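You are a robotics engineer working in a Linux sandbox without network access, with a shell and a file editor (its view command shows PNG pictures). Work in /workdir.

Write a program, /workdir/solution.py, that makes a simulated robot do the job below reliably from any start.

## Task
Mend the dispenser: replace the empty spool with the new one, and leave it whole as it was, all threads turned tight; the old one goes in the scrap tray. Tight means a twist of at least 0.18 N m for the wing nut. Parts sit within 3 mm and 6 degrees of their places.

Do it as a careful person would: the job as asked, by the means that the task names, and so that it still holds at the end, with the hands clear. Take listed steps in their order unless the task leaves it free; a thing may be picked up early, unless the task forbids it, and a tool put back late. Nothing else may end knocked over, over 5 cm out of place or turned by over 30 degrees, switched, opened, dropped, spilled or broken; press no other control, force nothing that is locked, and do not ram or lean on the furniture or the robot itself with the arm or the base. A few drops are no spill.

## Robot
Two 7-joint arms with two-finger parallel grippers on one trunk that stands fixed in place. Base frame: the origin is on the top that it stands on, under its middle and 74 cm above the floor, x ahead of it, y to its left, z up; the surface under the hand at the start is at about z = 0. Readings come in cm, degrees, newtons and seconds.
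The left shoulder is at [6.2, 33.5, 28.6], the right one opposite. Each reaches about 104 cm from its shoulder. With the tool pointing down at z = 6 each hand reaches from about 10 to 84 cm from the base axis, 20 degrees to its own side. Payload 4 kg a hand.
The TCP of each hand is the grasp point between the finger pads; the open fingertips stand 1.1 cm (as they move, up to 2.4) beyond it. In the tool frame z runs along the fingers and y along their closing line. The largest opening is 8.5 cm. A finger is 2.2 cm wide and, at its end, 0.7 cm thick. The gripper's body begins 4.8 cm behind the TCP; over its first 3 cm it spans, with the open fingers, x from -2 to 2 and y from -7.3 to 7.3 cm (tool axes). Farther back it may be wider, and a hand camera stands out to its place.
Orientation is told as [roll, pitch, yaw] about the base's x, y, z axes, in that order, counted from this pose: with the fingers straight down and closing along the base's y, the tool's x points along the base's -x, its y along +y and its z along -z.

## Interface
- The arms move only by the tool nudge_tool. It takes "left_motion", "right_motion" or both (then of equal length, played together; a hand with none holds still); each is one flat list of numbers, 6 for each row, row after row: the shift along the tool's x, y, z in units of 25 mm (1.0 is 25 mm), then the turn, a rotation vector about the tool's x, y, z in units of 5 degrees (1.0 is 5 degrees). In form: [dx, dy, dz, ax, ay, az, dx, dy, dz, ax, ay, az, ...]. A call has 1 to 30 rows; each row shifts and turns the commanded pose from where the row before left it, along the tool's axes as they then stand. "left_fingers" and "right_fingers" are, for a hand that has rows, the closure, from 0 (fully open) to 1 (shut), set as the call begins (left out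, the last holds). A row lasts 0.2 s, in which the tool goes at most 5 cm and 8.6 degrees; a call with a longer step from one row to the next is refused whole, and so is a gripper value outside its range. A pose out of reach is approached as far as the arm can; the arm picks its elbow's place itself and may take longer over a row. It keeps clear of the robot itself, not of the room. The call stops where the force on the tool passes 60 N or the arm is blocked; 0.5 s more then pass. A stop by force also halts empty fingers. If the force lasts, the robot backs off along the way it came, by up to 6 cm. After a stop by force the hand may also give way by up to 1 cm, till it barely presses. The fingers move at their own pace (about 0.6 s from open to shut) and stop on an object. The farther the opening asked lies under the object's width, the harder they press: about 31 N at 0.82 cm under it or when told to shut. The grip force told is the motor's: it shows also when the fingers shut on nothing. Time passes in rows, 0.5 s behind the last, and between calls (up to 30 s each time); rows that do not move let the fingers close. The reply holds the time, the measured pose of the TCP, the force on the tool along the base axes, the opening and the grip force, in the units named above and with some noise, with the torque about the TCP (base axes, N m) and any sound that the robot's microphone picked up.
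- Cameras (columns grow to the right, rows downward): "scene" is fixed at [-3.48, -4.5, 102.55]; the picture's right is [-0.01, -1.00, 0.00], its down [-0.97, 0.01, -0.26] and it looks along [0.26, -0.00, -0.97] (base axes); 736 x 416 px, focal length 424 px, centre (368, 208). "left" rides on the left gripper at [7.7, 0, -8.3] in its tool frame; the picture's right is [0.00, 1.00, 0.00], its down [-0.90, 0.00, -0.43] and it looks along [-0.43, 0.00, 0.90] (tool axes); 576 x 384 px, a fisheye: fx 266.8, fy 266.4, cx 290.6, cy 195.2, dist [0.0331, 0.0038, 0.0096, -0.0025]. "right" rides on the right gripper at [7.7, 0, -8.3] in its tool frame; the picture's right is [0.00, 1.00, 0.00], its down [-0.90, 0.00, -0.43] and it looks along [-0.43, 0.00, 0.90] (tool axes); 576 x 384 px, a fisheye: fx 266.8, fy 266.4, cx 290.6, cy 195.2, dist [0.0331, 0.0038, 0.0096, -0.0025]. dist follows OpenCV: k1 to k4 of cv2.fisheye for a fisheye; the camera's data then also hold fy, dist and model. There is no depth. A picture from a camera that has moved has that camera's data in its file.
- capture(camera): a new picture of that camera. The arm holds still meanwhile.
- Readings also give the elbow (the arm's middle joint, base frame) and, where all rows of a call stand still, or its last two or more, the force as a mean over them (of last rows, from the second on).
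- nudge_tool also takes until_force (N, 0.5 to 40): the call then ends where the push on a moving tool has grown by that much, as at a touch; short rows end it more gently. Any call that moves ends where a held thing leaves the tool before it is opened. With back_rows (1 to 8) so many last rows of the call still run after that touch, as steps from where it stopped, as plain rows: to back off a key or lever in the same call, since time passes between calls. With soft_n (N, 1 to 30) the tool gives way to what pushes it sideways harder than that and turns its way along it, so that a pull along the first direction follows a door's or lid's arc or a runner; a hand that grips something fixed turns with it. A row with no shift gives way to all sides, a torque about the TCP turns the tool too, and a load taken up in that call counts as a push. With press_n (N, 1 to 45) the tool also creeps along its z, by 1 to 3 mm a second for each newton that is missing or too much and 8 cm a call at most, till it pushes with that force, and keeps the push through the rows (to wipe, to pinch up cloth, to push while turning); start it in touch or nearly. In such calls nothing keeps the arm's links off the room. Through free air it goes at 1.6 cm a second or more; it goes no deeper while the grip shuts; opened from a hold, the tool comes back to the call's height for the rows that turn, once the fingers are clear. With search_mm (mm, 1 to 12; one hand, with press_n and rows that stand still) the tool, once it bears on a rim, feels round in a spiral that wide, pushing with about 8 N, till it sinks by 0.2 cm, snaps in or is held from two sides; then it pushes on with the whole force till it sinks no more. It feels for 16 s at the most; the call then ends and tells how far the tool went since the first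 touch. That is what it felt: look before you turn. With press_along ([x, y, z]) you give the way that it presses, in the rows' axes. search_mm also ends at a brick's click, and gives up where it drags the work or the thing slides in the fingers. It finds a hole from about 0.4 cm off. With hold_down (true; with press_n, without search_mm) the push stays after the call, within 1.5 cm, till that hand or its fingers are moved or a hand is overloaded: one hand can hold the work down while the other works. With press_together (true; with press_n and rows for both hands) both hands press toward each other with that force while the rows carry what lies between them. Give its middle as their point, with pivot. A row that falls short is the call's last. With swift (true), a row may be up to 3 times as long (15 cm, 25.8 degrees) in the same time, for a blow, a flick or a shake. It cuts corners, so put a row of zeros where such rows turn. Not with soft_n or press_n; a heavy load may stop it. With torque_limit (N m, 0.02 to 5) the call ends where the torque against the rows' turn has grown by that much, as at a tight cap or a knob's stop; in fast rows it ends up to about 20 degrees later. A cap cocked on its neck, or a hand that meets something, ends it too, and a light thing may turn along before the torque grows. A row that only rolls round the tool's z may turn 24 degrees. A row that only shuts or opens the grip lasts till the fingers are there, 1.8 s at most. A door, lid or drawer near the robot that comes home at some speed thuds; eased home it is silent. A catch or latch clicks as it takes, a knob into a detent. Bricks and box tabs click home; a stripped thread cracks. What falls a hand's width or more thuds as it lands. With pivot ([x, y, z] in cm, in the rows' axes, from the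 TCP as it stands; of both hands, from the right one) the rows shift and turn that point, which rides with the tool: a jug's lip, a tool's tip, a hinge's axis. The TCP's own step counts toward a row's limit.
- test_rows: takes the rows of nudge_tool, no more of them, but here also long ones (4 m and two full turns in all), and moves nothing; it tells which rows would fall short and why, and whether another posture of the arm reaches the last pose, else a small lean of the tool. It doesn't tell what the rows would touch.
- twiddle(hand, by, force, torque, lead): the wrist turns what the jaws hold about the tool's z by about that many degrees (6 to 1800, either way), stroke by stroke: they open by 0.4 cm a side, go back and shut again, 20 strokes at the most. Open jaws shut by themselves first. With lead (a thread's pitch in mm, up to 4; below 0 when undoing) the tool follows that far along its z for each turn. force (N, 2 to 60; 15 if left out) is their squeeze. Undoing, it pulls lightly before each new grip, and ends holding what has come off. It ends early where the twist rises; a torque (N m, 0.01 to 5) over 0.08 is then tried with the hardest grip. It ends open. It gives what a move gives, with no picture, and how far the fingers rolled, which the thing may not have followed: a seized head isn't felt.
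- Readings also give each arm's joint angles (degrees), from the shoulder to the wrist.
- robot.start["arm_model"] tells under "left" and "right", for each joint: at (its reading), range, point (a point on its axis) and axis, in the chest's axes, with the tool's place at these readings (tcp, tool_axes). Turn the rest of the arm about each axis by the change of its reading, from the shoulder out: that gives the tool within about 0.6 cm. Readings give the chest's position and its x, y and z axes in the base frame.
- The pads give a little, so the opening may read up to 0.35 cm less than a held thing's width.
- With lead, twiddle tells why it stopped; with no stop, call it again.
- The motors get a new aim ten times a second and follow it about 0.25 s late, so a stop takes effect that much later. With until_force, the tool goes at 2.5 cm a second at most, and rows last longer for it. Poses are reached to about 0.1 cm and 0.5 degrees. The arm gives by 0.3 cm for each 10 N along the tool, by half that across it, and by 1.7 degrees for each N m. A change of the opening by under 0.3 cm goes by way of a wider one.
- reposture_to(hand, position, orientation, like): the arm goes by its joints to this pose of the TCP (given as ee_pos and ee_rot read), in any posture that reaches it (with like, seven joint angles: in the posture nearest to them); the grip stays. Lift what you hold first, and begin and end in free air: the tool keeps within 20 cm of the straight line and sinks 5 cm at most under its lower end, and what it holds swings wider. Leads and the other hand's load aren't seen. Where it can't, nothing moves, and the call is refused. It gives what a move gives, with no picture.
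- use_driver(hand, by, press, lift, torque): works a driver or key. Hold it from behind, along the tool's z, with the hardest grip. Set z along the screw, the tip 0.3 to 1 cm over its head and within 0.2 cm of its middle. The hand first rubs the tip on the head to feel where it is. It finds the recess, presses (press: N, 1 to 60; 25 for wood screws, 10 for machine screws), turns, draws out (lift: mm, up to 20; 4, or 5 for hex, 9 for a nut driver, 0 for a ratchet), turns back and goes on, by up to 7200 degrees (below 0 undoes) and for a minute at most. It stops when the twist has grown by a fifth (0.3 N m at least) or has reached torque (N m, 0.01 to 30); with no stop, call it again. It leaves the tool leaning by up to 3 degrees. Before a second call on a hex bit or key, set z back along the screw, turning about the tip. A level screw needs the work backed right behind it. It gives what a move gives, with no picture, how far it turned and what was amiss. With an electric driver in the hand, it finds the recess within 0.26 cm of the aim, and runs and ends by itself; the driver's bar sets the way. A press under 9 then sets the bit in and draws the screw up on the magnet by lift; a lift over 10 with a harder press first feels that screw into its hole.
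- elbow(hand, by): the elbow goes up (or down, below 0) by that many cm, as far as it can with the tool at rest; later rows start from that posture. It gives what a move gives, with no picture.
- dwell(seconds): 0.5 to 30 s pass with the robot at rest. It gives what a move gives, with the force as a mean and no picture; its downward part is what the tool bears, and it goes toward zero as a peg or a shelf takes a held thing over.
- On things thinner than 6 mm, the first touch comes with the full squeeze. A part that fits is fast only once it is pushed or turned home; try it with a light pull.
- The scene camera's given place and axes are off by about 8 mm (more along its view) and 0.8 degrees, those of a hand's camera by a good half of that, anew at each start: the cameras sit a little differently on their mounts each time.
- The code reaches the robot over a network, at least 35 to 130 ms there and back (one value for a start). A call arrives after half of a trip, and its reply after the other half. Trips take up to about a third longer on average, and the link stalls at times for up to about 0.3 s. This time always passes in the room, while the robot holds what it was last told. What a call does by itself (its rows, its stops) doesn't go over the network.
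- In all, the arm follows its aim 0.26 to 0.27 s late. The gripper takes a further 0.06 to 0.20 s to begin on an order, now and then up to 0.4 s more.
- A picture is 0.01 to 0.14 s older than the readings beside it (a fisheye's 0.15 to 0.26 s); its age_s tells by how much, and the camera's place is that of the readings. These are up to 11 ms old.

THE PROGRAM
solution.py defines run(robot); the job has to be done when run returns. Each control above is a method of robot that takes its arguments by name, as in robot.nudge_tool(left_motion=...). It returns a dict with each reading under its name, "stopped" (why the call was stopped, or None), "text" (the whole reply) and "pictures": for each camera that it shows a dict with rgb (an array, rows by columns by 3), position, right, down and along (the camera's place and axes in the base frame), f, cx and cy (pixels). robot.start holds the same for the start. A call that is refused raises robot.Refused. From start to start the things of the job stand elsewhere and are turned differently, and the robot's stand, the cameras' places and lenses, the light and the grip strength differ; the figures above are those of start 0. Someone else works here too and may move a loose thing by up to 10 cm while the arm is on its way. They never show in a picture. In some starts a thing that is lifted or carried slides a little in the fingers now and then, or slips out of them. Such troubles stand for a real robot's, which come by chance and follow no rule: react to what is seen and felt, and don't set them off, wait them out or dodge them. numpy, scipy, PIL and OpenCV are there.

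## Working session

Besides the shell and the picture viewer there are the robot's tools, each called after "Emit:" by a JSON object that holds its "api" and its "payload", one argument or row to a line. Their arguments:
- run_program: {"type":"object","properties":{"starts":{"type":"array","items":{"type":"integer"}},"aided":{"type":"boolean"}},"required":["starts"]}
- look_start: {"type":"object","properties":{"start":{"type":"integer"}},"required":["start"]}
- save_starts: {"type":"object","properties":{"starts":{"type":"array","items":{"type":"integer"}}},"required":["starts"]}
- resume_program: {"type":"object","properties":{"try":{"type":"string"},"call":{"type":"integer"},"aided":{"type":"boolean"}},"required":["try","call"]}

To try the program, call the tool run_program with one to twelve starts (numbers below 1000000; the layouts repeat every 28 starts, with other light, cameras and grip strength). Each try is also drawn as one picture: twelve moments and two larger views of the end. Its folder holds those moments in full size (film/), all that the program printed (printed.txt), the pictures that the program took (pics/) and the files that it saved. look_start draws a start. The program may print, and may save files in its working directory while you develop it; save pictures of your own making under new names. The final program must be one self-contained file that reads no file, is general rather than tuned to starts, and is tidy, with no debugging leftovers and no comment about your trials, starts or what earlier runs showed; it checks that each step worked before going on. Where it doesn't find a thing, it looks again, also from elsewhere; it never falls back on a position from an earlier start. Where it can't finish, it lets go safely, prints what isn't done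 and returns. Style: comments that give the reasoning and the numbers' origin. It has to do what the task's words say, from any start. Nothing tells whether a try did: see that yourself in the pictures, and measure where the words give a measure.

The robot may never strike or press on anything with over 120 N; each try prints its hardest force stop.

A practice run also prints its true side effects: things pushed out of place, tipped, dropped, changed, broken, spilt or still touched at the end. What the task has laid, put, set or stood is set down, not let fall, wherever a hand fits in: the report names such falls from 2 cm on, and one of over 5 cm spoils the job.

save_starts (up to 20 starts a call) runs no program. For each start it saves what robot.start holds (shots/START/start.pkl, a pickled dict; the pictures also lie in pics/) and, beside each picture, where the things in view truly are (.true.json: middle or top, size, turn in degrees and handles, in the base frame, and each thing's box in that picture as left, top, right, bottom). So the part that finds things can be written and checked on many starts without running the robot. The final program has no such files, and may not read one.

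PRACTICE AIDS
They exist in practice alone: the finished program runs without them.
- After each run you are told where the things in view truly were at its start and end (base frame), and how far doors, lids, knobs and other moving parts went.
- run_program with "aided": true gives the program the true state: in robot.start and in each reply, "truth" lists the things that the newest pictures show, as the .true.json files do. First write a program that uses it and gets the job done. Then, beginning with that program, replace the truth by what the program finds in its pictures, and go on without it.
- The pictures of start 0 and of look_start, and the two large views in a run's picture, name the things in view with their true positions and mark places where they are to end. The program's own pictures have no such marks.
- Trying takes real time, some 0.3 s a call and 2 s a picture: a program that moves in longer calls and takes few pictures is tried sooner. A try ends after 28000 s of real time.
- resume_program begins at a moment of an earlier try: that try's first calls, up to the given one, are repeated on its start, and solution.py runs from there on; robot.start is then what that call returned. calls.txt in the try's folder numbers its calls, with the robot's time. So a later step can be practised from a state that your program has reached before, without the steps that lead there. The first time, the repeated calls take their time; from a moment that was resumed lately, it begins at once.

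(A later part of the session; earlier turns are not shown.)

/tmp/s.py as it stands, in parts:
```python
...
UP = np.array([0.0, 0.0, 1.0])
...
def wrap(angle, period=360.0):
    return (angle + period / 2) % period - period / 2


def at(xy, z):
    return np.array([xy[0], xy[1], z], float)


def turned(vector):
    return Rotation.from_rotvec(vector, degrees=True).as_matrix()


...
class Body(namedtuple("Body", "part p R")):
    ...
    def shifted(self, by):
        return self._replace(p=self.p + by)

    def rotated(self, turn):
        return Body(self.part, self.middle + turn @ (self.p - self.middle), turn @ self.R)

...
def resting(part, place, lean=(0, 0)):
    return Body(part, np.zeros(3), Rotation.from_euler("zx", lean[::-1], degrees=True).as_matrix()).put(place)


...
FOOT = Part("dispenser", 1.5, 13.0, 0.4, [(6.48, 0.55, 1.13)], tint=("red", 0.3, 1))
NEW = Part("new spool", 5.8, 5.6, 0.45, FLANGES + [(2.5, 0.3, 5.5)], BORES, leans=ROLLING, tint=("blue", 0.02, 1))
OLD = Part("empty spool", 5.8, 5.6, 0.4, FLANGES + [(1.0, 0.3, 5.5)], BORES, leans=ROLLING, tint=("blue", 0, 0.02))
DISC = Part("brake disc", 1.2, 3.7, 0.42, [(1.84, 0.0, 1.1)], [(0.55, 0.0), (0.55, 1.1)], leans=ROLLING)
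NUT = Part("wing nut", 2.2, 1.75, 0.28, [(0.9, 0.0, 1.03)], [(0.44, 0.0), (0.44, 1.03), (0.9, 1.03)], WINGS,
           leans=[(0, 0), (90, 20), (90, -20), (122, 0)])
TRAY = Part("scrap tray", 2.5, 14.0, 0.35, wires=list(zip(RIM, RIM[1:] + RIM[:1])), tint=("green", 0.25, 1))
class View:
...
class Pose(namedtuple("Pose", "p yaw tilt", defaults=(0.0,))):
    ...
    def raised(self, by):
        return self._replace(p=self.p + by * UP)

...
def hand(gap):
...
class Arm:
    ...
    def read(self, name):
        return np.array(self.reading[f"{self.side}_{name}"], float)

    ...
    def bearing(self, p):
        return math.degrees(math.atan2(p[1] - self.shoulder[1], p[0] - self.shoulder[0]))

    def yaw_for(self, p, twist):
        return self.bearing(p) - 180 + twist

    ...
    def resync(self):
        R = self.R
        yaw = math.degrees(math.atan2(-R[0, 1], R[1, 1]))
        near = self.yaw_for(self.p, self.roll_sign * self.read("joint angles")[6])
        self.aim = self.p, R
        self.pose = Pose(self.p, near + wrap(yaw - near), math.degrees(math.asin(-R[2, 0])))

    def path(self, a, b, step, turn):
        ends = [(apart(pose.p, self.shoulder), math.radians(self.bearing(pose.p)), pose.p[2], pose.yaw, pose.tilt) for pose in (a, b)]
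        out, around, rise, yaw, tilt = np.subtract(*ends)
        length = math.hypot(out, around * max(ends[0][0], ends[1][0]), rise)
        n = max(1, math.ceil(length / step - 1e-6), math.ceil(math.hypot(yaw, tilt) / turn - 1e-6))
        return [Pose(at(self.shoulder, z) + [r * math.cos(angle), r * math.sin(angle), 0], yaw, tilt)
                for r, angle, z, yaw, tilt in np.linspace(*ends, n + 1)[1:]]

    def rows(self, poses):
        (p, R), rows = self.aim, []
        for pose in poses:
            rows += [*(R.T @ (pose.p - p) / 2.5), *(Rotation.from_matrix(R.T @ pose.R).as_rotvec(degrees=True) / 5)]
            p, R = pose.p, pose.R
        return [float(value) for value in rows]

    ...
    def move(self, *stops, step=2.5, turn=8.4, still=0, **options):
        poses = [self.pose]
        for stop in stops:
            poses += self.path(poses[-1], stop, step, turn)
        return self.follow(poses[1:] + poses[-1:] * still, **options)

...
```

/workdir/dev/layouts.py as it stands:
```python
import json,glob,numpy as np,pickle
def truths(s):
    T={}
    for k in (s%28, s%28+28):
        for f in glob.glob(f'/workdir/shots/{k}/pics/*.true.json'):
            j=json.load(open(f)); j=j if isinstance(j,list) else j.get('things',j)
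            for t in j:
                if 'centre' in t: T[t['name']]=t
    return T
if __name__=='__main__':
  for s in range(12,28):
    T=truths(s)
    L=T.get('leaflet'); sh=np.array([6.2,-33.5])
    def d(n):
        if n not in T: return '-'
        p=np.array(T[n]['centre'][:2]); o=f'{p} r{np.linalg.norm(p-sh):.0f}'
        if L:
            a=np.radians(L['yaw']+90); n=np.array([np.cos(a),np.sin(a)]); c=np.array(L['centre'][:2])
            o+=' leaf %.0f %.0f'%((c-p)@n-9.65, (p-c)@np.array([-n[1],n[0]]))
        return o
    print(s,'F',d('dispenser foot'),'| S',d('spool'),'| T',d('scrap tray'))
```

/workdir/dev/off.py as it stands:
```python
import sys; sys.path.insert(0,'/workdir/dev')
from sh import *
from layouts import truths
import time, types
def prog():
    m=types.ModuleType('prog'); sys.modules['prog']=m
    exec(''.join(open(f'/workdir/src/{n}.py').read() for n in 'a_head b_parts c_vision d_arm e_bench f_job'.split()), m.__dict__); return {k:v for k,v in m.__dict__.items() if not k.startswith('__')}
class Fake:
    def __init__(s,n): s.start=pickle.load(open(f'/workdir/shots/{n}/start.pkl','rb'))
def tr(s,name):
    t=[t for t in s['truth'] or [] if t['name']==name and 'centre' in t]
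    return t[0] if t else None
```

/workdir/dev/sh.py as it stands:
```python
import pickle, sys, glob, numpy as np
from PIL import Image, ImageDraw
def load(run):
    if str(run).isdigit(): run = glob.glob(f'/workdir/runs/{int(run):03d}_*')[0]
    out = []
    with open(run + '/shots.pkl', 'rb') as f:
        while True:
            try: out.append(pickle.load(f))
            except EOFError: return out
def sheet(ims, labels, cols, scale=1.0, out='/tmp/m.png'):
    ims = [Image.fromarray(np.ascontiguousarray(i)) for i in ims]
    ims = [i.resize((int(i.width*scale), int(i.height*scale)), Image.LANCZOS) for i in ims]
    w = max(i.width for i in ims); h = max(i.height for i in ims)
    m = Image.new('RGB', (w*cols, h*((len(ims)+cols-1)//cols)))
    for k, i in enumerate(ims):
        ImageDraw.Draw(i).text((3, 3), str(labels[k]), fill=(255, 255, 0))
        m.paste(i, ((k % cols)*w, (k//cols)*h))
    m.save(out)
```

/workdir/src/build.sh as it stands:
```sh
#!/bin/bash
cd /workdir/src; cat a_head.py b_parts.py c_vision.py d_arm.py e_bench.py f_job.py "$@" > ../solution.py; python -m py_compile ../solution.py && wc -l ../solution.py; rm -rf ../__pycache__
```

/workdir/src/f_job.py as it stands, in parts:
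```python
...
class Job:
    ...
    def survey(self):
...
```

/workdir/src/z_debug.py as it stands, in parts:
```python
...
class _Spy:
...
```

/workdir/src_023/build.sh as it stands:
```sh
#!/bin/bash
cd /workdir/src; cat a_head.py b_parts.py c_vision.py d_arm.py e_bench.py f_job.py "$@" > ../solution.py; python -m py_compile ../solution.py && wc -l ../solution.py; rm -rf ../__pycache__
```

```bash
cd /workdir; awk '$2>545 && $2<556' runs/025_start4/calls.txt | tr '\n' ';'; echo; awk '$2>590 && $2<640' runs/025_start24/calls.txt | tr '\n' ';'; echo; cat src/z_exp.py; n=$(grep -n "over_spindle" runs/025_start4/log.txt | head -1 | cut -d: -f1); grep -n "< recheck.*<dispenser" runs/025_start4/log.txt | tail -1 | cut -c1-200; sed -n "$((n+3)),$((n+22))p" runs/025_start4/log.txt | cut -c1-170; cat runs/025_start24/log.txt | grep "joint" | head -3 | cut -c100-400
```

```text
242 545.8 s nudge_tool;243 547.4 s nudge_tool;244 548.8 s nudge_tool;245 549.0 s test_rows;246 549.0 s test_rows;247 549.1 s test_rows;248 549.1 s test_rows;249 549.2 s test_rows;250 549.2 s test_rows;251 549.2 s test_rows;252 549.3 s test_rows;253 549.3 s test_rows;254 549.4 s test_rows;255 549.4 s test_rows;256 551.2 s nudge_tool;257 552.7 s test_rows;258 554.7 s nudge_tool;
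233 590.6 s nudge_tool;234 592.2 s nudge_tool;235 593.6 s nudge_tool;236 595.6 s test_rows;237 595.6 s test_rows;238 600.1 s nudge_tool;239 602.3 s nudge_tool;240 603.5 s nudge_tool;241 606.7 s nudge_tool;242 607.7 s nudge_tool;243 611.6 s nudge_tool;244 611.7 s capture;245 615.0 s nudge_tool;246 615.1 s capture;247 618.1 s nudge_tool;248 618.2 s capture;249 624.3 s test_rows;250 624.4 s test_rows;251 624.4 s test_rows;252 624.5 s test_rows;253 624.6 s test_rows;254 624.6 s test_rows;255 624.7 s test_rows;256 624.8 s test_rows;257 624.9 s test_rows;258 625.0 s test_rows;259 625.0 s test_rows;260 625.1 s test_rows;261 625.2 s test_rows;262 625.3 s test_rows;263 625.4 s test_rows;264 625.5 s test_rows;265 625.6 s test_rows;266 625.7 s test_rows;267 625.8 s test_rows;268 625.8 s test_rows;269 625.9 s test_rows;270 626.0 s test_rows;271 626.1 s test_rows;272 626.1 s test_rows;273 626.2 s test_rows;274 626.3 s test_rows;275 626.4 s test_rows;276 626.4 s test_rows;277 626.5 s test_rows;278 626.6 s test_rows;279 626.6 s test_rows;280 626.7 s test_rows;281 626.8 s test_rows;282 626.9 s test_rows;283 627.0 s test_rows;284 627.0 s test_rows;285 627.1 s test_rows;286 627.2 s test_rows;287 627.3 s test_rows;288 627.4 s test_rows;289 627.4 s test_rows;290 627.5 s test_rows;291 627.6 s test_rows;292 627.6 s test_rows;293 627.7 s test_rows;294 627.8 s test_rows;295 627.8 s test_rows;296 627.9 s test_rows;297 628.0 s test_rows;298 628.1 s test_rows;299 628.1 s test_rows;300 628.2 s test_rows;301 628.3 s test_rows;302 628.4 s test_rows;303 628.4 s test_rows;304 628.5 s test_rows;305 628.6 s test_rows;306 628.7 s test_rows;307 628.7 s test_rows;308 628.8 s test_rows;309 628.9 s test_rows;310 628.9 s test_rows;311 629.0 s test_rows;312 629.1 s test_rows;313 629.2 s test_rows;314 629.3 s test_rows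;315 629.3 s test_rows;316 629.4 s test_rows;317 629.5 s test_rows;318 629.6 s test_rows;319 629.6 s test_rows;320 629.7 s test_rows;321 629.8 s test_rows;322 629.9 s test_rows;323 629.9 s test_rows;324 630.0 s test_rows;325 630.1 s test_rows;326 630.2 s test_rows;327 630.2 s test_rows;328 630.3 s test_rows;329 630.4 s test_rows;330 630.5 s test_rows;331 630.5 s test_rows;332 630.6 s test_rows;333 630.7 s test_rows;334 630.7 s test_rows;335 630.8 s test_rows;336 630.9 s test_rows;337 631.0 s test_rows;338 631.0 s test_rows;339 631.1 s test_rows;340 631.2 s test_rows;341 631.3 s test_rows;342 631.4 s test_rows;343 631.4 s test_rows;344 631.5 s test_rows;345 631.6 s test_rows;346 631.6 s test_rows;347 631.7 s test_rows;348 632.9 s nudge_tool;349 635.2 s nudge_tool;350 636.2 s nudge_tool;351 636.2 s capture;

_CUT = 400
def run(robot):
    robot = _Spy(robot)
    job = Job(robot); arm = job.arm
    home = arm.pose
    print(home)
    down = lambda: [float(v) for v in -arm.R[2]]
    def t(r=None):
        robot.capture(camera='right')
    for name, off, opt in [('search8', (0.15, 0.15), dict(press_n=8, search_mm=5)),
                           ('search8', (-0.25, -0.2), dict(press_n=8, search_mm=5)),
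                           ('soft', (0.15, 0.15), dict(press_n=6, soft_n=2)),
                           ('softrows', (-0.15, 0.15), dict(soft_n=1.5)),
                           ('press', (0.15, -0.15), dict(press_n=8))]:
        note('====', name, off)
        try:
            start = home._replace(p=home.p + [off[0], off[1], -0.6])
            arm.go(start); arm.settle()
            if name == 'softrows':
                arm.move(start.raised(-8.3), step=0.4, **opt); arm.resync()
            else:
                for _ in range(2):
                    arm.follow([arm.pose] * (3 if 'search' in name else 30), press_along=down(), **opt)
            arm.move(arm.pose._replace(p=at(arm.pose.p, home.p[2])), step=0.8)
            arm.go(home)
        except Exception as e:
            note('EXC', repr(e))
240:   < recheck v23 <dispenser 24.74 2.75 0.75 h-32 l0 err -0.06 -0.05 tz 4.9 ty -123.0 tt 0> = <dispenser 24.74 2.77 0.75 h-31 l0 err -0.06 -0.03 tz 4.9 ty -123.0 tt 0> [0.1s]
   FAULT new spool
   460 r n2 {'right': 0} p 26.71 -2.79 15.15 r -0.3 -0.1 -99.8 F 0.8 -0.5 1.0 Tz -0.02 gap 8.53 q7 0 el 23 -26 66 S(30.7 -8.2 2.7 y-150 t90) dH[-4.76 4.92 9.42]
   462 r n3 {'right': 1.0} p 26.71 -2.79 15.15 r -0.3 -0.1 -99.8 F -0.4 -0.1 0.3 Tz 0.02 gap 0.0 q7 0 el 23 -26 66  dH[-4.76 4.92 9.42]
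  ! over_spindle Trouble('INJECTED drop')
 ! thread Trouble('INJECTED drop')
 > recover new spool
  463 r n3 {'right': 0.71} p 26.71 -2.79 15.15 r -0.3 -0.1 -99.8 F -0.5 0.7 0.0 Tz 0.02 gap 2.48 q7 0 el 23 -26 66 
  466 r n10 {'until': 8} p 26.81 -2.75 20.22 r 0.2 -0.3 -99.8 F -0.5 0.0 0.2 Tz 0.02 gap 2.48 q7 5 el 21 -28 68 
 > pick new spool
  > find new spool [26.7 -2.8 0.0]
   470 r n12 {'right': 0.0} p 26.78 -2.82 18.05 r -0.1 -0.2 -39.7 F 0.0 0.0 -1.0 Tz -0.04 gap 8.48 q7 52 el 27 -30 65 
   pic 33 
   475 r n25 {'right': 0.0} p 26.84 -2.74 18.06 r 0.2 0.0 150.5 F 0.9 0.4 0.2 Tz 0.0 gap 8.48 q7 -92 el 16 -25 69 
   pic 34 
   < candidates (v33, v34) new spool [26.7 -2.8 18.0] 24.00 = (<new spool 30.63 -8.15 2.81 h36 l90 err -0.07 0.05 tz 2.7 ty -150.0 tt 90>, <new spool 30.36 -8.15 2.81 h36
   > inspect <new spool 30.63 -8.15 2.81 h36 l90 err -0.07 0.05 tz 2.7 ty -150.0 tt 90>
    480 r n7 {'right': 0.0} p 30.64 -8.17 14.29 r 0.2 0.0 150.2 F 0.2 0.6 -0.2 Tz -0.04 gap 8.48 q7 -83 el 18 -26 68 
    pic 35 
    483 r n13 {'right': 0.0} p 30.72 -8.15 14.33 r -0.1 -0.2 -134.9 F 0.1 1.7 -0.4 Tz 0.01 gap 8.48 q7 -20 el 22 -28 67 
    pic 36 
7 -175 el 44 -52 32  right hand out of reach, approached as far as the arm can: row 10 (row 10: joint 6, 7 at its end (1 is at the shoulder); short by 0.1 cm and 7.0 degre
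5 el 43 -52 35  right hand out of reach, approached as far as the arm can: row 8 (row 8: joint 6, 7 at its end (1 is at the shoulder); short by 0.6 cm and 0.0 degrees
7 -175 el 43 -52 35  right hand out of reach, approached as far as the arm can: row 2 (row 2: joint 6, 7 at its end (1 is at the shoulder); short by 0.3 cm and 6.0 degrees
```

```bash
cd /workdir; cat > src/z_exp.py <<'E'

_CUT = 400
def run(robot):
    robot = _Spy(robot)
    job = Job(robot); arm = job.arm
    def st(tag): print(tag, arm.pose, 'twist', round(arm.twist), arm.read('joint angles'), arm.read('elbow'))
    st('start')
    def test(pose):
        over = pose._replace(p=at(pose.p, max(pose.p[2], arm.pose.p[2], 25)))
        poses = [arm.pose._replace(p=at(arm.pose.p, over.p[2]))]
        poses += arm.path(poses[0], over, 12, 30) + [pose]
        print('  T', pose.p, round(pose.yaw), len(poses), robot.test_rows(right_motion=arm.rows(poses))['text'][:420].replace('\n', ' '))
    goal = np.array([24.74, 2.77, 8.1]) if START == 4 else np.array([22.7, -70.8, 6])
    for tw in (-60, 0, 60): test(Pose(goal, arm.yaw_for(goal, tw)))
    arm.move(arm.pose.raised(20)); st('raised')
    arm.move(arm.pose._replace(tilt=0)); st('level')
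    for tw in (0,): test(Pose(goal, arm.yaw_for(goal, tw)))
    r = robot.elbow(hand='right', by=30); arm.reading = r; arm.resync(); st('elbow'); print(r['text'][:200].replace('\n', ' '))
    for tw in (0,): test(Pose(goal, arm.yaw_for(goal, tw)))
    p = at(arm.p, 30)
    try:
        r = robot.reposture_to(hand='right', position=list(map(float, p)), orientation=[0, 0, float(wrap(arm.yaw_for(p, 0)))], like=[arm.bearing(p), 10, 0, 90, 0, 80, 0])
        arm.reading = r; arm.resync(); st('repost'); print(r['text'][:300].replace('\n', ' '))
    except robot.Refused as e: print('refused', e)
    for tw in (-60, 0, 60): test(Pose(goal, arm.yaw_for(goal, tw)))
E
src/build.sh z_debug.py z_exp.py
```

```text
1261 ../solution.py
```

Emit:
{"api": "resume_program", "payload": {
  "try": "025_start4",
  "call": 244,
  "aided": true
}}

```text
start 4: the program ran to its end; ended at 560 s after 12 calls; force stops 0; side effects: none; picture: runs/026_start4/film.png
truly, at the start (base frame, cm): dispenser foot middle [24.8, 2.8, 4.9], turned -123.0 degrees; spool middle [29.7, -13.2, 2.9], turned 98.0 degrees; brake disc middle [24.8, 2.8, 8.5], turned -123.0 degrees; wing nut middle [24.8, 2.8, 10.2], turned -123.0 degrees; empty spool middle [24.8, 2.8, 5.0], turned -123.0 degrees; scrap tray top [33.5, 22.0, 0.4], turned -90.0 degrees; leaflet middle [60.9, 0.1, 13.3], turned -86.0 degrees; strap buckle middle [33.0, 39.5, 0.7], turned -30.0 degrees; scrap tray middle [33.5, 22.0, 1.3], turned -90.0 degrees; two-hole stopper middle [39.5, 46.5, 0.7], turned -55.0 degrees; ball stopper middle [26.5, 46.0, 1.1], turned -90.0 degrees
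truly, at the end (base frame, cm): dispenser foot middle [24.8, 2.8, 4.9], turned -123.0 degrees; spool middle [31.9, -14.2, 2.7], turned -176.0 degrees; brake disc middle [16.7, 16.6, 0.6], turned -105.0 degrees; wing nut middle [40.6, 5.5, 1.1], turned -136.0 degrees; empty spool middle [33.5, 22.2, 3.3], turned -161.0 degrees; scrap tray top [33.5, 22.0, 0.4], turned -90.0 degrees; sample case middle [30.5, 63.0, 1.1], turned -90.0 degrees; ball stopper middle [26.5, 46.0, 1.1], turned -90.0 degrees; case lid middle [46.5, 63.0, 2.5], turned -88.0 degrees; two-hole stopper middle [39.5, 46.5, 0.7], turned -55.0 degrees; wheel stopper middle [26.5, 79.5, 0.7], turned 60.0 degrees; strap buckle middle [33.0, 39.5, 0.7], turned -30.0 degrees; leaflet middle [60.9, 0.1, 13.3], turned -86.0 degrees
start Pose(p=array([ 27.1 , -16.32,   7.87]), yaw=np.float64(-141.9), tilt=-0.0) twist 0 [168.8 -36.2 116.1 138.4  57.3  39.1 -59.8] [ 30.12 -36.13  62.72]
  T [24.74  2.77  8.1 ] -178 4 right hand would fall short: row 3, 4 (row 3: joint 1 at its end (1 is at the shoulder); short by 6.2 cm and 11.0 degrees; another posture of the arm reaches the last pose)
  T [24.74  2.77  8.1 ] -118 4 right hand would fall short: row 3, 4 (row 3: joint 1 at its end (1 is at the shoulder); short by 6.3 cm and 8.0 degrees; another posture of the arm reaches the last pose)
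  T [24.74  2.77  8.1 ] -58 5 right hand would fall short: row 4, 5 (row 4: joint 1 at its end (1 is at the shoulder); short by 6.3 cm and 26.0 degrees; another posture of the arm reaches the last pose)
raised Pose(p=array([ 27.1 , -16.32,  27.87]), yaw=np.float64(-141.9), tilt=np.float64(-0.0)) twist 0 [132.8 -27.   68.  116.8  25.7  75.4 -35.8] [ 19.05 -45.9   66.33]
level Pose(p=array([ 27.1 , -16.32,  27.87]), yaw=np.float64(-141.9), tilt=np.float64(0.0)) twist 0 [133.1 -26.9  68.2 116.7  25.7  75.5 -35.8] [ 19.21 -46.01  66.19]
  T [24.74  2.77  8.1 ] -118 4 every row is in reach
elbow Pose(p=array([ 27.06, -16.41,  27.77]), yaw=np.float64(-141.7), tilt=0.1) twist 0 [110.8 -11.5  63.1 116.7  10.9  69.  -13.8] [  9.44 -40.06  70.25]
clock: 555.0 left_ee_pos: [28.25, 59.69, 37.78] left_ee_rot: [-0.2, 0.1, 53.0] left_force: [-0.7, 0.1, 0.8] left_torque: [0.03, -0.04, 0.02] left_finger_gap: 8.51 left_finger_force: 0.0 left_joint ang
  T [24.74  2.77  8.1 ] -118 4 every row is in reach
repost Pose(p=array([ 27.09, -16.47,  29.99]), yaw=np.float64(-141.9), tilt=0.1) twist 0 [ 23.   -3.9 -13.6 111.6  -1.   72.3   1.8] [  3.63 -34.82  70.36]
clock: 559.9 left_ee_pos: [28.25, 59.69, 37.78] left_ee_rot: [-0.2, 0.1, 53.0] left_force: [-0.4, 0.9, -0.6] left_torque: [0.01, -0.03, 0.0] left_finger_gap: 8.51 left_finger_force: 0.0 left_joint angles: [70.5, -41.1, 68.0, 90.1, 38.8, 104.0, 129.4] left_elbow: [-2.11, 58.97, 60.68] right_ee_pos: [
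  T [24.74  2.77  8.1 ] -178 4 every row is in reach
  T [24.74  2.77  8.1 ] -118 4 every row is in reach
  T [24.74  2.77  8.1 ] -58 5 every row is in reach
```

```bash
cd /workdir; cut -c1-260 runs/026_start4/log.txt
```

```text
552 r n8  p 27.07 -16.42 27.78 r -0.1 0.1 -141.7 F 0.0 0.0 -0.6 Tz 0.01 gap 0.03 q7 -36 el 19 -46 66 
553 r n1  p 27.06 -16.40 27.78 r 0.0 -0.1 -141.7 F -0.4 -0.3 -0.1 Tz -0.03 gap 0.03 q7 -36 el 19 -46 66 
```

Emit:
{"api": "resume_program", "payload": {
  "try": "025_start24",
  "call": 242,
  "aided": true
}}

```text
start 24: the program ran to its end; ended at 620 s after 12 calls; force stops 0; side effects: none; picture: runs/027_start24/film.png
truly, at the start (base frame, cm): dispenser foot middle [17.2, -55.8, 4.9], turned -84.0 degrees; spool middle [31.9, -75.1, 2.9], turned 28.0 degrees; brake disc middle [17.2, -55.8, 8.5], turned -84.0 degrees; wing nut middle [17.2, -55.8, 10.2], turned -84.0 degrees; empty spool middle [17.2, -55.8, 5.0], turned -84.0 degrees; scrap tray top [23.5, -33.0, 0.4], turned -90.0 degrees; stock carton middle [55.5, 10.0, 5.0], turned -93.0 degrees; case lid middle [36.5, 8.0, 2.5], turned -88.0 degrees; two-hole stopper middle [29.5, -8.5, 0.7], turned -55.0 degrees; sample case middle [20.5, 8.0, 1.1], turned -90.0 degrees; strap buckle middle [23.0, -15.5, 0.7], turned -30.0 degrees
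truly, at the end (base frame, cm): dispenser foot middle [17.2, -55.8, 4.9], turned -84.0 degrees; spool middle [15.2, -72.1, 2.7], turned 177.0 degrees; brake disc middle [11.3, -71.1, 0.6], turned -104.0 degrees; wing nut middle [2.1, -61.3, 1.1], turned 172.0 degrees; empty spool middle [23.8, -32.8, 3.3], turned -20.0 degrees; scrap tray top [23.5, -33.0, 0.4], turned -90.0 degrees; case lid middle [36.5, 8.0, 2.5], turned -88.0 degrees; sample case middle [20.5, 8.0, 1.1], turned -90.0 degrees; two-hole stopper middle [29.5, -8.5, 0.7], turned -55.0 degrees; ball stopper middle [16.5, -9.0, 1.1], turned -90.0 degrees; leaflet middle [48.1, -44.9, 13.3], turned -100.0 degrees; strap buckle middle [23.0, -15.5, 0.7], turned -30.0 degrees; wheel stopper middle [16.5, 24.5, 0.7], turned 60.0 degrees; stock carton middle [55.5, 10.0, 5.0], turned -93.0 degrees
start Pose(p=array([ 21.64, -70.12,  10.63]), yaw=np.float64(-206.1508349633943), tilt=-58.3) twist 41 [-139.5   57.7  -45.   139.6   61.1  -24.7   27.5] [-21.58 -55.54  51.65]
  T [ 22.7 -70.8   6. ] -306 6 every row is in reach
  T [ 22.7 -70.8   6. ] -246 5 every row is in reach
  T [ 22.7 -70.8   6. ] -186 5 every row is in reach
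raised Pose(p=array([ 21.64, -70.12,  30.63]), yaw=np.float64(-206.1508349633943), tilt=np.float64(-58.3)) twist 41 [-161.5   62.2 -108.8  128.7   51.6   28.2    6.3] [-29.6  -43.46  48.58]
level Pose(p=array([ 21.64, -70.12,  30.63]), yaw=np.float64(-206.1508349633943), tilt=np.float64(0.0)) twist 41 [-115.4   36.3  -83.9   89.2   36.1   87.4    4.4] [ -5.44 -54.63  63.07]
  T [ 22.7 -70.8   6. ] -246 4 every row is in reach
elbow Pose(p=array([ 21.69, -70.12,  30.68]), yaw=np.float64(-206.40000000000003), tilt=0.19999999999999998) twist 41 [-88.3  15.9 -27.9  90.    7.7  76.2  33. ] [  5.74 -44.15  69.09]
clock: 616.0 left_ee_pos: [27.04, 5.14, 37.81] left_ee_rot: [0.1, -0.1, -12.3] left_force: [0.9, -0.3, 0.0] left_torque: [0.0, 0.0, -0.02] left_finger_gap: 8.51 left_finger_force: 0.0 left_joint angle
  T [ 22.7 -70.8   6. ] -246 4 every row is in reach
repost Pose(p=array([ 21.66, -70.14,  29.96]), yaw=np.float64(-247.3), tilt=0.2) twist 0 [-64.9  13.9   3.1  91.8  -0.8  74.5   0.9] [ 10.12 -42.18  69.49]
clock: 619.3 left_ee_pos: [27.04, 5.14, 37.81] left_ee_rot: [0.1, -0.1, -12.3] left_force: [-1.0, 0.2, -0.2] left_torque: [0.01, 0.05, -0.01] left_finger_gap: 8.51 left_finger_force: 0.0 left_joint angles: [34.6, 5.7, -20.5, 87.8, 2.1, 86.8, 137.2] left_elbow: [9.49, 31.16, 70.6] right_ee_pos: [21.6
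  T [ 22.7 -70.8   6. ] -306 4 every row is in reach
  T [ 22.7 -70.8   6. ] -246 3 every row is in reach
  T [ 22.7 -70.8   6. ] -186 5 every row is in reach
```

```bash
cd /workdir; cat > /tmp/sc.py <<'E'
import re,glob,collections,numpy as np
out=collections.defaultdict(list)
for f in glob.glob('runs/02[2345]_*/log.txt'):
    cur=[]
    for l in open(f):
        if '> inspect' in l: cur=[]; out['n'].append(1); key=None
        m=re.search(r'fit \((v\d+), v\d+, v\d+\) ([\d.-]+)<(wing nut|brake disc|empty spool|new spool) ([-\d.]+) ([-\d.]+) ([-\d.]+) h(\S+) l(\d+) err (\S+) (\S+) tz (\S+) ty (\S+) tt (\d+)',l)
        if m:
            g=m.groups(); e=np.hypot(float(g[8]),float(g[9])); dl=abs(int(g[7])-int(g[12]))
            if 'spool' in g[2] or 'disc' in g[2]: dl=min(dl,abs(180-int(g[7])-int(g[12])))
            kind='true' if e<0.45 and dl<15 else 'near' if e<2.5 else 'false'
            out[(g[2],kind,f.split('/')[1],g[0])].append((float(g[1]),int(g[12]),float(g[10])))
res=collections.defaultdict(list)
for k,v in out.items():
    if k!='n': res[k[:2]].append((max(v),k[2],k[3]))
for k in sorted(res):
    s=np.array(sorted(x[0][0] for x in res[k])); print(k,len(s),np.round(np.percentile(s,[0,10,50,90,100]),2))
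print([ (x[0],x[1][4:],x[2]) for x in sorted(res[('wing nut','true')])[:14]])
print([ (x[0][0],x[1][4:],x[2]) for x in sorted(res[('wing nut','false')])[-14:]])
E
python /tmp/sc.py
```

```text
('brake disc', 'false') 4 [0.06 0.06 0.07 0.09 0.1 ]
('brake disc', 'near') 9 [0.1  0.13 0.16 0.23 0.24]
('brake disc', 'true') 9 [0.61 0.63 0.74 0.82 0.85]
('empty spool', 'false') 106 [0.01 0.1  0.21 0.32 0.4 ]
('empty spool', 'near') 27 [0.1  0.18 0.29 0.38 0.43]
('empty spool', 'true') 20 [0.26 0.3  0.41 0.86 0.89]
('new spool', 'near') 79 [0.24 0.29 0.33 0.36 0.39]
('new spool', 'true') 79 [0.74 0.77 0.79 0.84 0.85]
('wing nut', 'false') 253 [0.02 0.14 0.24 0.43 0.51]
('wing nut', 'near') 46 [-0.01  0.08  0.24  0.4   0.46]
('wing nut', 'true') 46 [0.37 0.44 0.5  0.56 0.57]
[((0.37, 0, 10.9), 'start3', 'v15'), ((0.38, 92, 2.5), 'start0', 'v46'), ((0.39, 92, 2.5), 'start0', 'v64'), ((0.39, 93, 2.5), 'start9', 'v47'), ((0.42, 92, 2.5), 'start0', 'v55'), ((0.46, 0, 1.1), 'start6', 'v19'), ((0.46, 123, 0.7), 'start0', 'v104'), ((0.46, 123, 0.7), 'start0', 'v84'), ((0.47, 0, 1.1), 'start24', 'v23'), ((0.47, 90, 0.9), 'start0', 'v68'), ((0.47, 123, 0.7), 'start0', 'v80'), ((0.47, 123, 0.7), 'start0', 'v92'), ((0.48, 0, 1.1), 'start23', 'v16'), ((0.48, 123, 0.7), 'start0', 'v100')]
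[(0.45, 'start6', 'v62'), (0.45, 'start6', 'v71'), (0.45, 'start22', 'v22'), (0.45, 'start22', 'v529'), (0.46, 'start6', 'v305'), (0.46, 'start6', 'v91'), (0.47, 'start22', 'v416'), (0.48, 'start6', 'v115'), (0.48, 'start6', 'v277'), (0.48, 'start6', 'v280'), (0.48, 'start22', 'v424'), (0.49, 'start6', 'v127'), (0.49, 'start6', 'v77'), (0.51, 'start6', 'v328')]
```

```bash
cd /workdir; grep -h "fit (v115\|fit (v328\|fit (v62," runs/025_start6/log.txt | sort -k5 | awk '{print}' | cut -c1-110 | sort -t')' -k2 -r | awk '!s[$2]++'; python - <<'E'
import sys; sys.path.insert(0,'dev')
from sh import *
S=load('runs/025_start6')
ids=[1,2,3,62,115,328]
sheet([S[i]['pic']['rgb'] for i in ids],ids,3,0.8)
E
```

```text
    fit (v328, v329, v330) 0.51<wing nut 23.52 -51.89 8.46 h-71 l95 err 14.92 7.61 tz 1.1 ty -153.0 tt 0> shar
    fit (v115, v116, v117) 0.48<wing nut 23.51 -51.61 8.71 h-62 l89 err 14.91 7.89 tz 1.1 ty -153.0 tt 0> shar
    fit (v62, v63, v64) 0.45<wing nut 23.37 -52.83 8.58 h-129 l95 err 14.77 6.67 tz 1.1 ty -153.0 tt 0> share 
```

View /tmp/m.png

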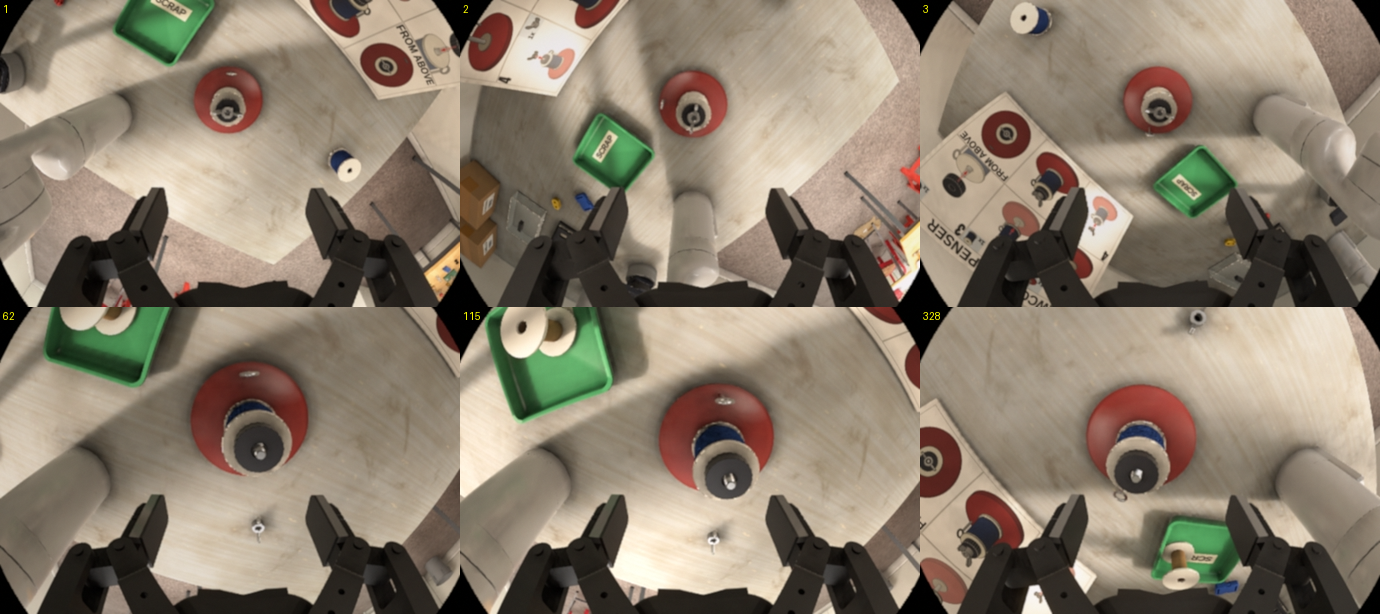

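```bash
cd /workdir; cp -r src src_025; cat > dev/srch.py <<'E'
"""offline replay of find/inspect situations for plain parts"""
import sys,re,glob; sys.path.insert(0,'/workdir/dev')
from off import *
globals().update(prog())
NAME={'dispenser foot':FOOT,'brake disc':DISC,'wing nut':NUT,'empty spool':OLD,'spool':NEW,'scrap tray':TRAY}
PART={'wing nut':NUT,'brake disc':DISC,'empty spool':OLD,'new spool':NEW}
def setup(run):
    S=load(run); n=int(run.split('start')[1]); job=Job(Fake(n%28 if not glob.glob(f'/workdir/shots/{n}') else n))
    def V(i): s=S[i]; return View(s['pic'], s['mount'], s['p']+hand(s['gap'])[:6]@s['R'].T)
    known=[];k={}
    for s in S:
        k=dict(k)
        for t in s['truth'] or []:
            if t['name'] in NAME and 'centre' in t: k[NAME[t['name']]]=t
        known.append(k)
    log=open(run+'/log.txt').read().split('\n')
    head=[int(re.search(r' h(-?\d+)',l).group(1)) for l in log if '< recheck' in l and '<dispenser' in l][0]
    def bodies(i,without):
        out={}
        for part,t in known[min(i+2,len(S)-1)].items():
            if part is without: continue
            c=np.array(t['centre']); lean=t['tilt']
            if part is FOOT: out[part]=resting(part,at(c,0),(0,head))
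            elif part is TRAY: out[part]=resting(part,at(c,0),(0,t['yaw']))
            else:
                b=resting(part,at(c,0),(lean if lean<150 or part is NUT else 0,0)).rotated(turned(t['yaw']*UP)); out[part]=b.shifted(c-b.middle)
        return out
    first=next(i for i,l in enumerate(log) if '> shift' in l); ns=sum(' pic ' in ' '+l for l in log[:first])-1
    for i in range(len(S)): S[i]['mount']=S[max(i,ns)]['mount'] if i<ns else S[i]['mount']
    job.bodies.update(bodies(ns-3,None)); job.bench.survey([V(i) for i in range(1,ns)])
    return job,S,V,known,bodies,log
def cases(log):
    """(kind, part, view ids, centre)"""
    out=[];last=-1
    for j,l in enumerate(log):
        m=re.search(r'pic (\d+)',l)
        if m: last=int(m.group(1))
        m=re.search(r'> inspect <(wing nut|brake disc|empty spool|new spool) (\S+) (\S+) (\S+)',l)
        if m and any('> shift' in x for x in log[:j]): out.append(('inspect',PART[m.group(1)],[last+1,last+2,last+3],np.array(list(map(float,m.groups()[1:])))))
        m=re.search(r'> find (wing nut|brake disc|empty spool|new spool) \[(\S+) (\S+) ',l)
        if m and any('> shift' in x for x in log[:j]): out.append(('find',PART[m.group(1)],[last+1,last+2],np.array([float(m.group(2)),float(m.group(3)),0])))
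    return out
if __name__=='__main__':
    for run in sorted(glob.glob('/workdir/runs/025_*')):
        c=cases(open(run+'/log.txt').read().split('\n'))
        print(run[-11:],[(k[0],p.name[0],v[0]) for k,p,v,_ in c if k=='find'][:9],len(c))
E
python dev/srch.py; nproc; sed -n 1,14p runs/025_start6/log.txt | cut -c1-100
```

```text
/025_start0 [('f', 'w', 14), ('f', 'b', 24), ('f', 'w', 41), ('f', 'w', 50), ('f', 'w', 59)] 25
/025_start2 [('f', 'w', 14), ('f', 'e', 26), ('f', 'b', 38), ('f', 'w', 48)] 9
025_start22 [('f', 'w', 14), ('f', 'w', 114), ('f', 'w', 235), ('f', 'w', 266), ('f', 'w', 310), ('f', 'w', 403), ('f', 'w', 419), ('f', 'w', 427), ('f', 'w', 435)] 155
025_start23 [('f', 'w', 14), ('f', 'b', 22), ('f', 'e', 30), ('f', 'n', 41), ('f', 'n', 47), ('f', 'w', 63)] 14
025_start24 [('f', 'w', 14), ('f', 'e', 29), ('f', 'n', 38), ('f', 'n', 47), ('f', 'n', 52), ('f', 'n', 57), ('f', 'n', 62), ('f', 'n', 67), ('f', 'n', 72)] 27
025_start25 [('f', 'w', 14), ('f', 'b', 22), ('f', 'e', 30), ('f', 'n', 39), ('f', 'w', 51)] 11
025_start27 [('f', 'w', 14), ('f', 'w', 20), ('f', 'w', 26), ('f', 'w', 65)] 26
/025_start3 [('f', 'w', 14), ('f', 'e', 24), ('f', 'n', 33), ('f', 'n', 39), ('f', 'w', 55)] 13
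025_start35 [('f', 'w', 14)] 3
/025_start4 [('f', 'w', 14), ('f', 'n', 27), ('f', 'n', 33)] 11
/025_start5 [('f', 'e', 18), ('f', 'e', 150), ('f', 'e', 203), ('f', 'e', 223), ('f', 'e', 344), ('f', 'e', 400), ('f', 'e', 423), ('f', 'n', 473), ('f', 'n', 479)] 137
/025_start6 [('f', 'w', 14), ('f', 'b', 27), ('f', 'n', 38), ('f', 'b', 51), ('f', 'w', 60), ('f', 'w', 69), ('f', 'w', 89), ('f', 'w', 98), ('f', 'w', 110)] 113
2
> survey
 1 r n2 {'right': 0.0} p 40.05 -61.71 38.10 r -0.1 0.0 0.0 F 0.4 0.2 0.4 Tz -0.01 gap 8.5 q7 -132 el
 6 r n19  p 40.08 -61.90 37.99 r 0.2 -0.1 139.7 F 0.5 -0.2 -0.4 Tz -0.03 gap 8.5 q7 1 el 16 -42 69 
 pic 0 
 pic 0 
 < candidates (vs) dispenser [34.0 -33.0 38.0] 60 = (<dispenser 22.46 -52.83 5.10 h0 l0 err 0.56 -0.
 9 r n13 {'right': 0.0} p 22.48 -52.80 32.08 r 0.1 0.0 -145.3 F 1.1 0.6 0.3 Tz -0.01 gap 8.5 q7 85 e
 pic 1 
 13 r n15 {'right': 0.0} p 22.47 -52.81 31.95 r -0.1 -0.1 129.5 F 0.1 -0.9 0.4 Tz 0.02 gap 8.5 q7 1 
 pic 2 
 17 r n15 {'right': 0.0} p 22.47 -52.81 31.98 r 0.0 -0.2 44.7 F -0.3 -0.1 0.0 Tz 0.01 gap 8.5 q7 -83
 pic 3 
  fit (v1, v2, v3) 0.81<dispenser 21.90 -52.12 0.75 h0 l0 err 0.00 -0.02 tz 4.9 ty -61.0 tt 0> share
  fit (v1, v2, v3) 0.76<dispenser 21.91 -52.13 5.10 h0 l0 err 0.01 -0.03 tz 4.9 ty -61.0 tt 0> share
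```

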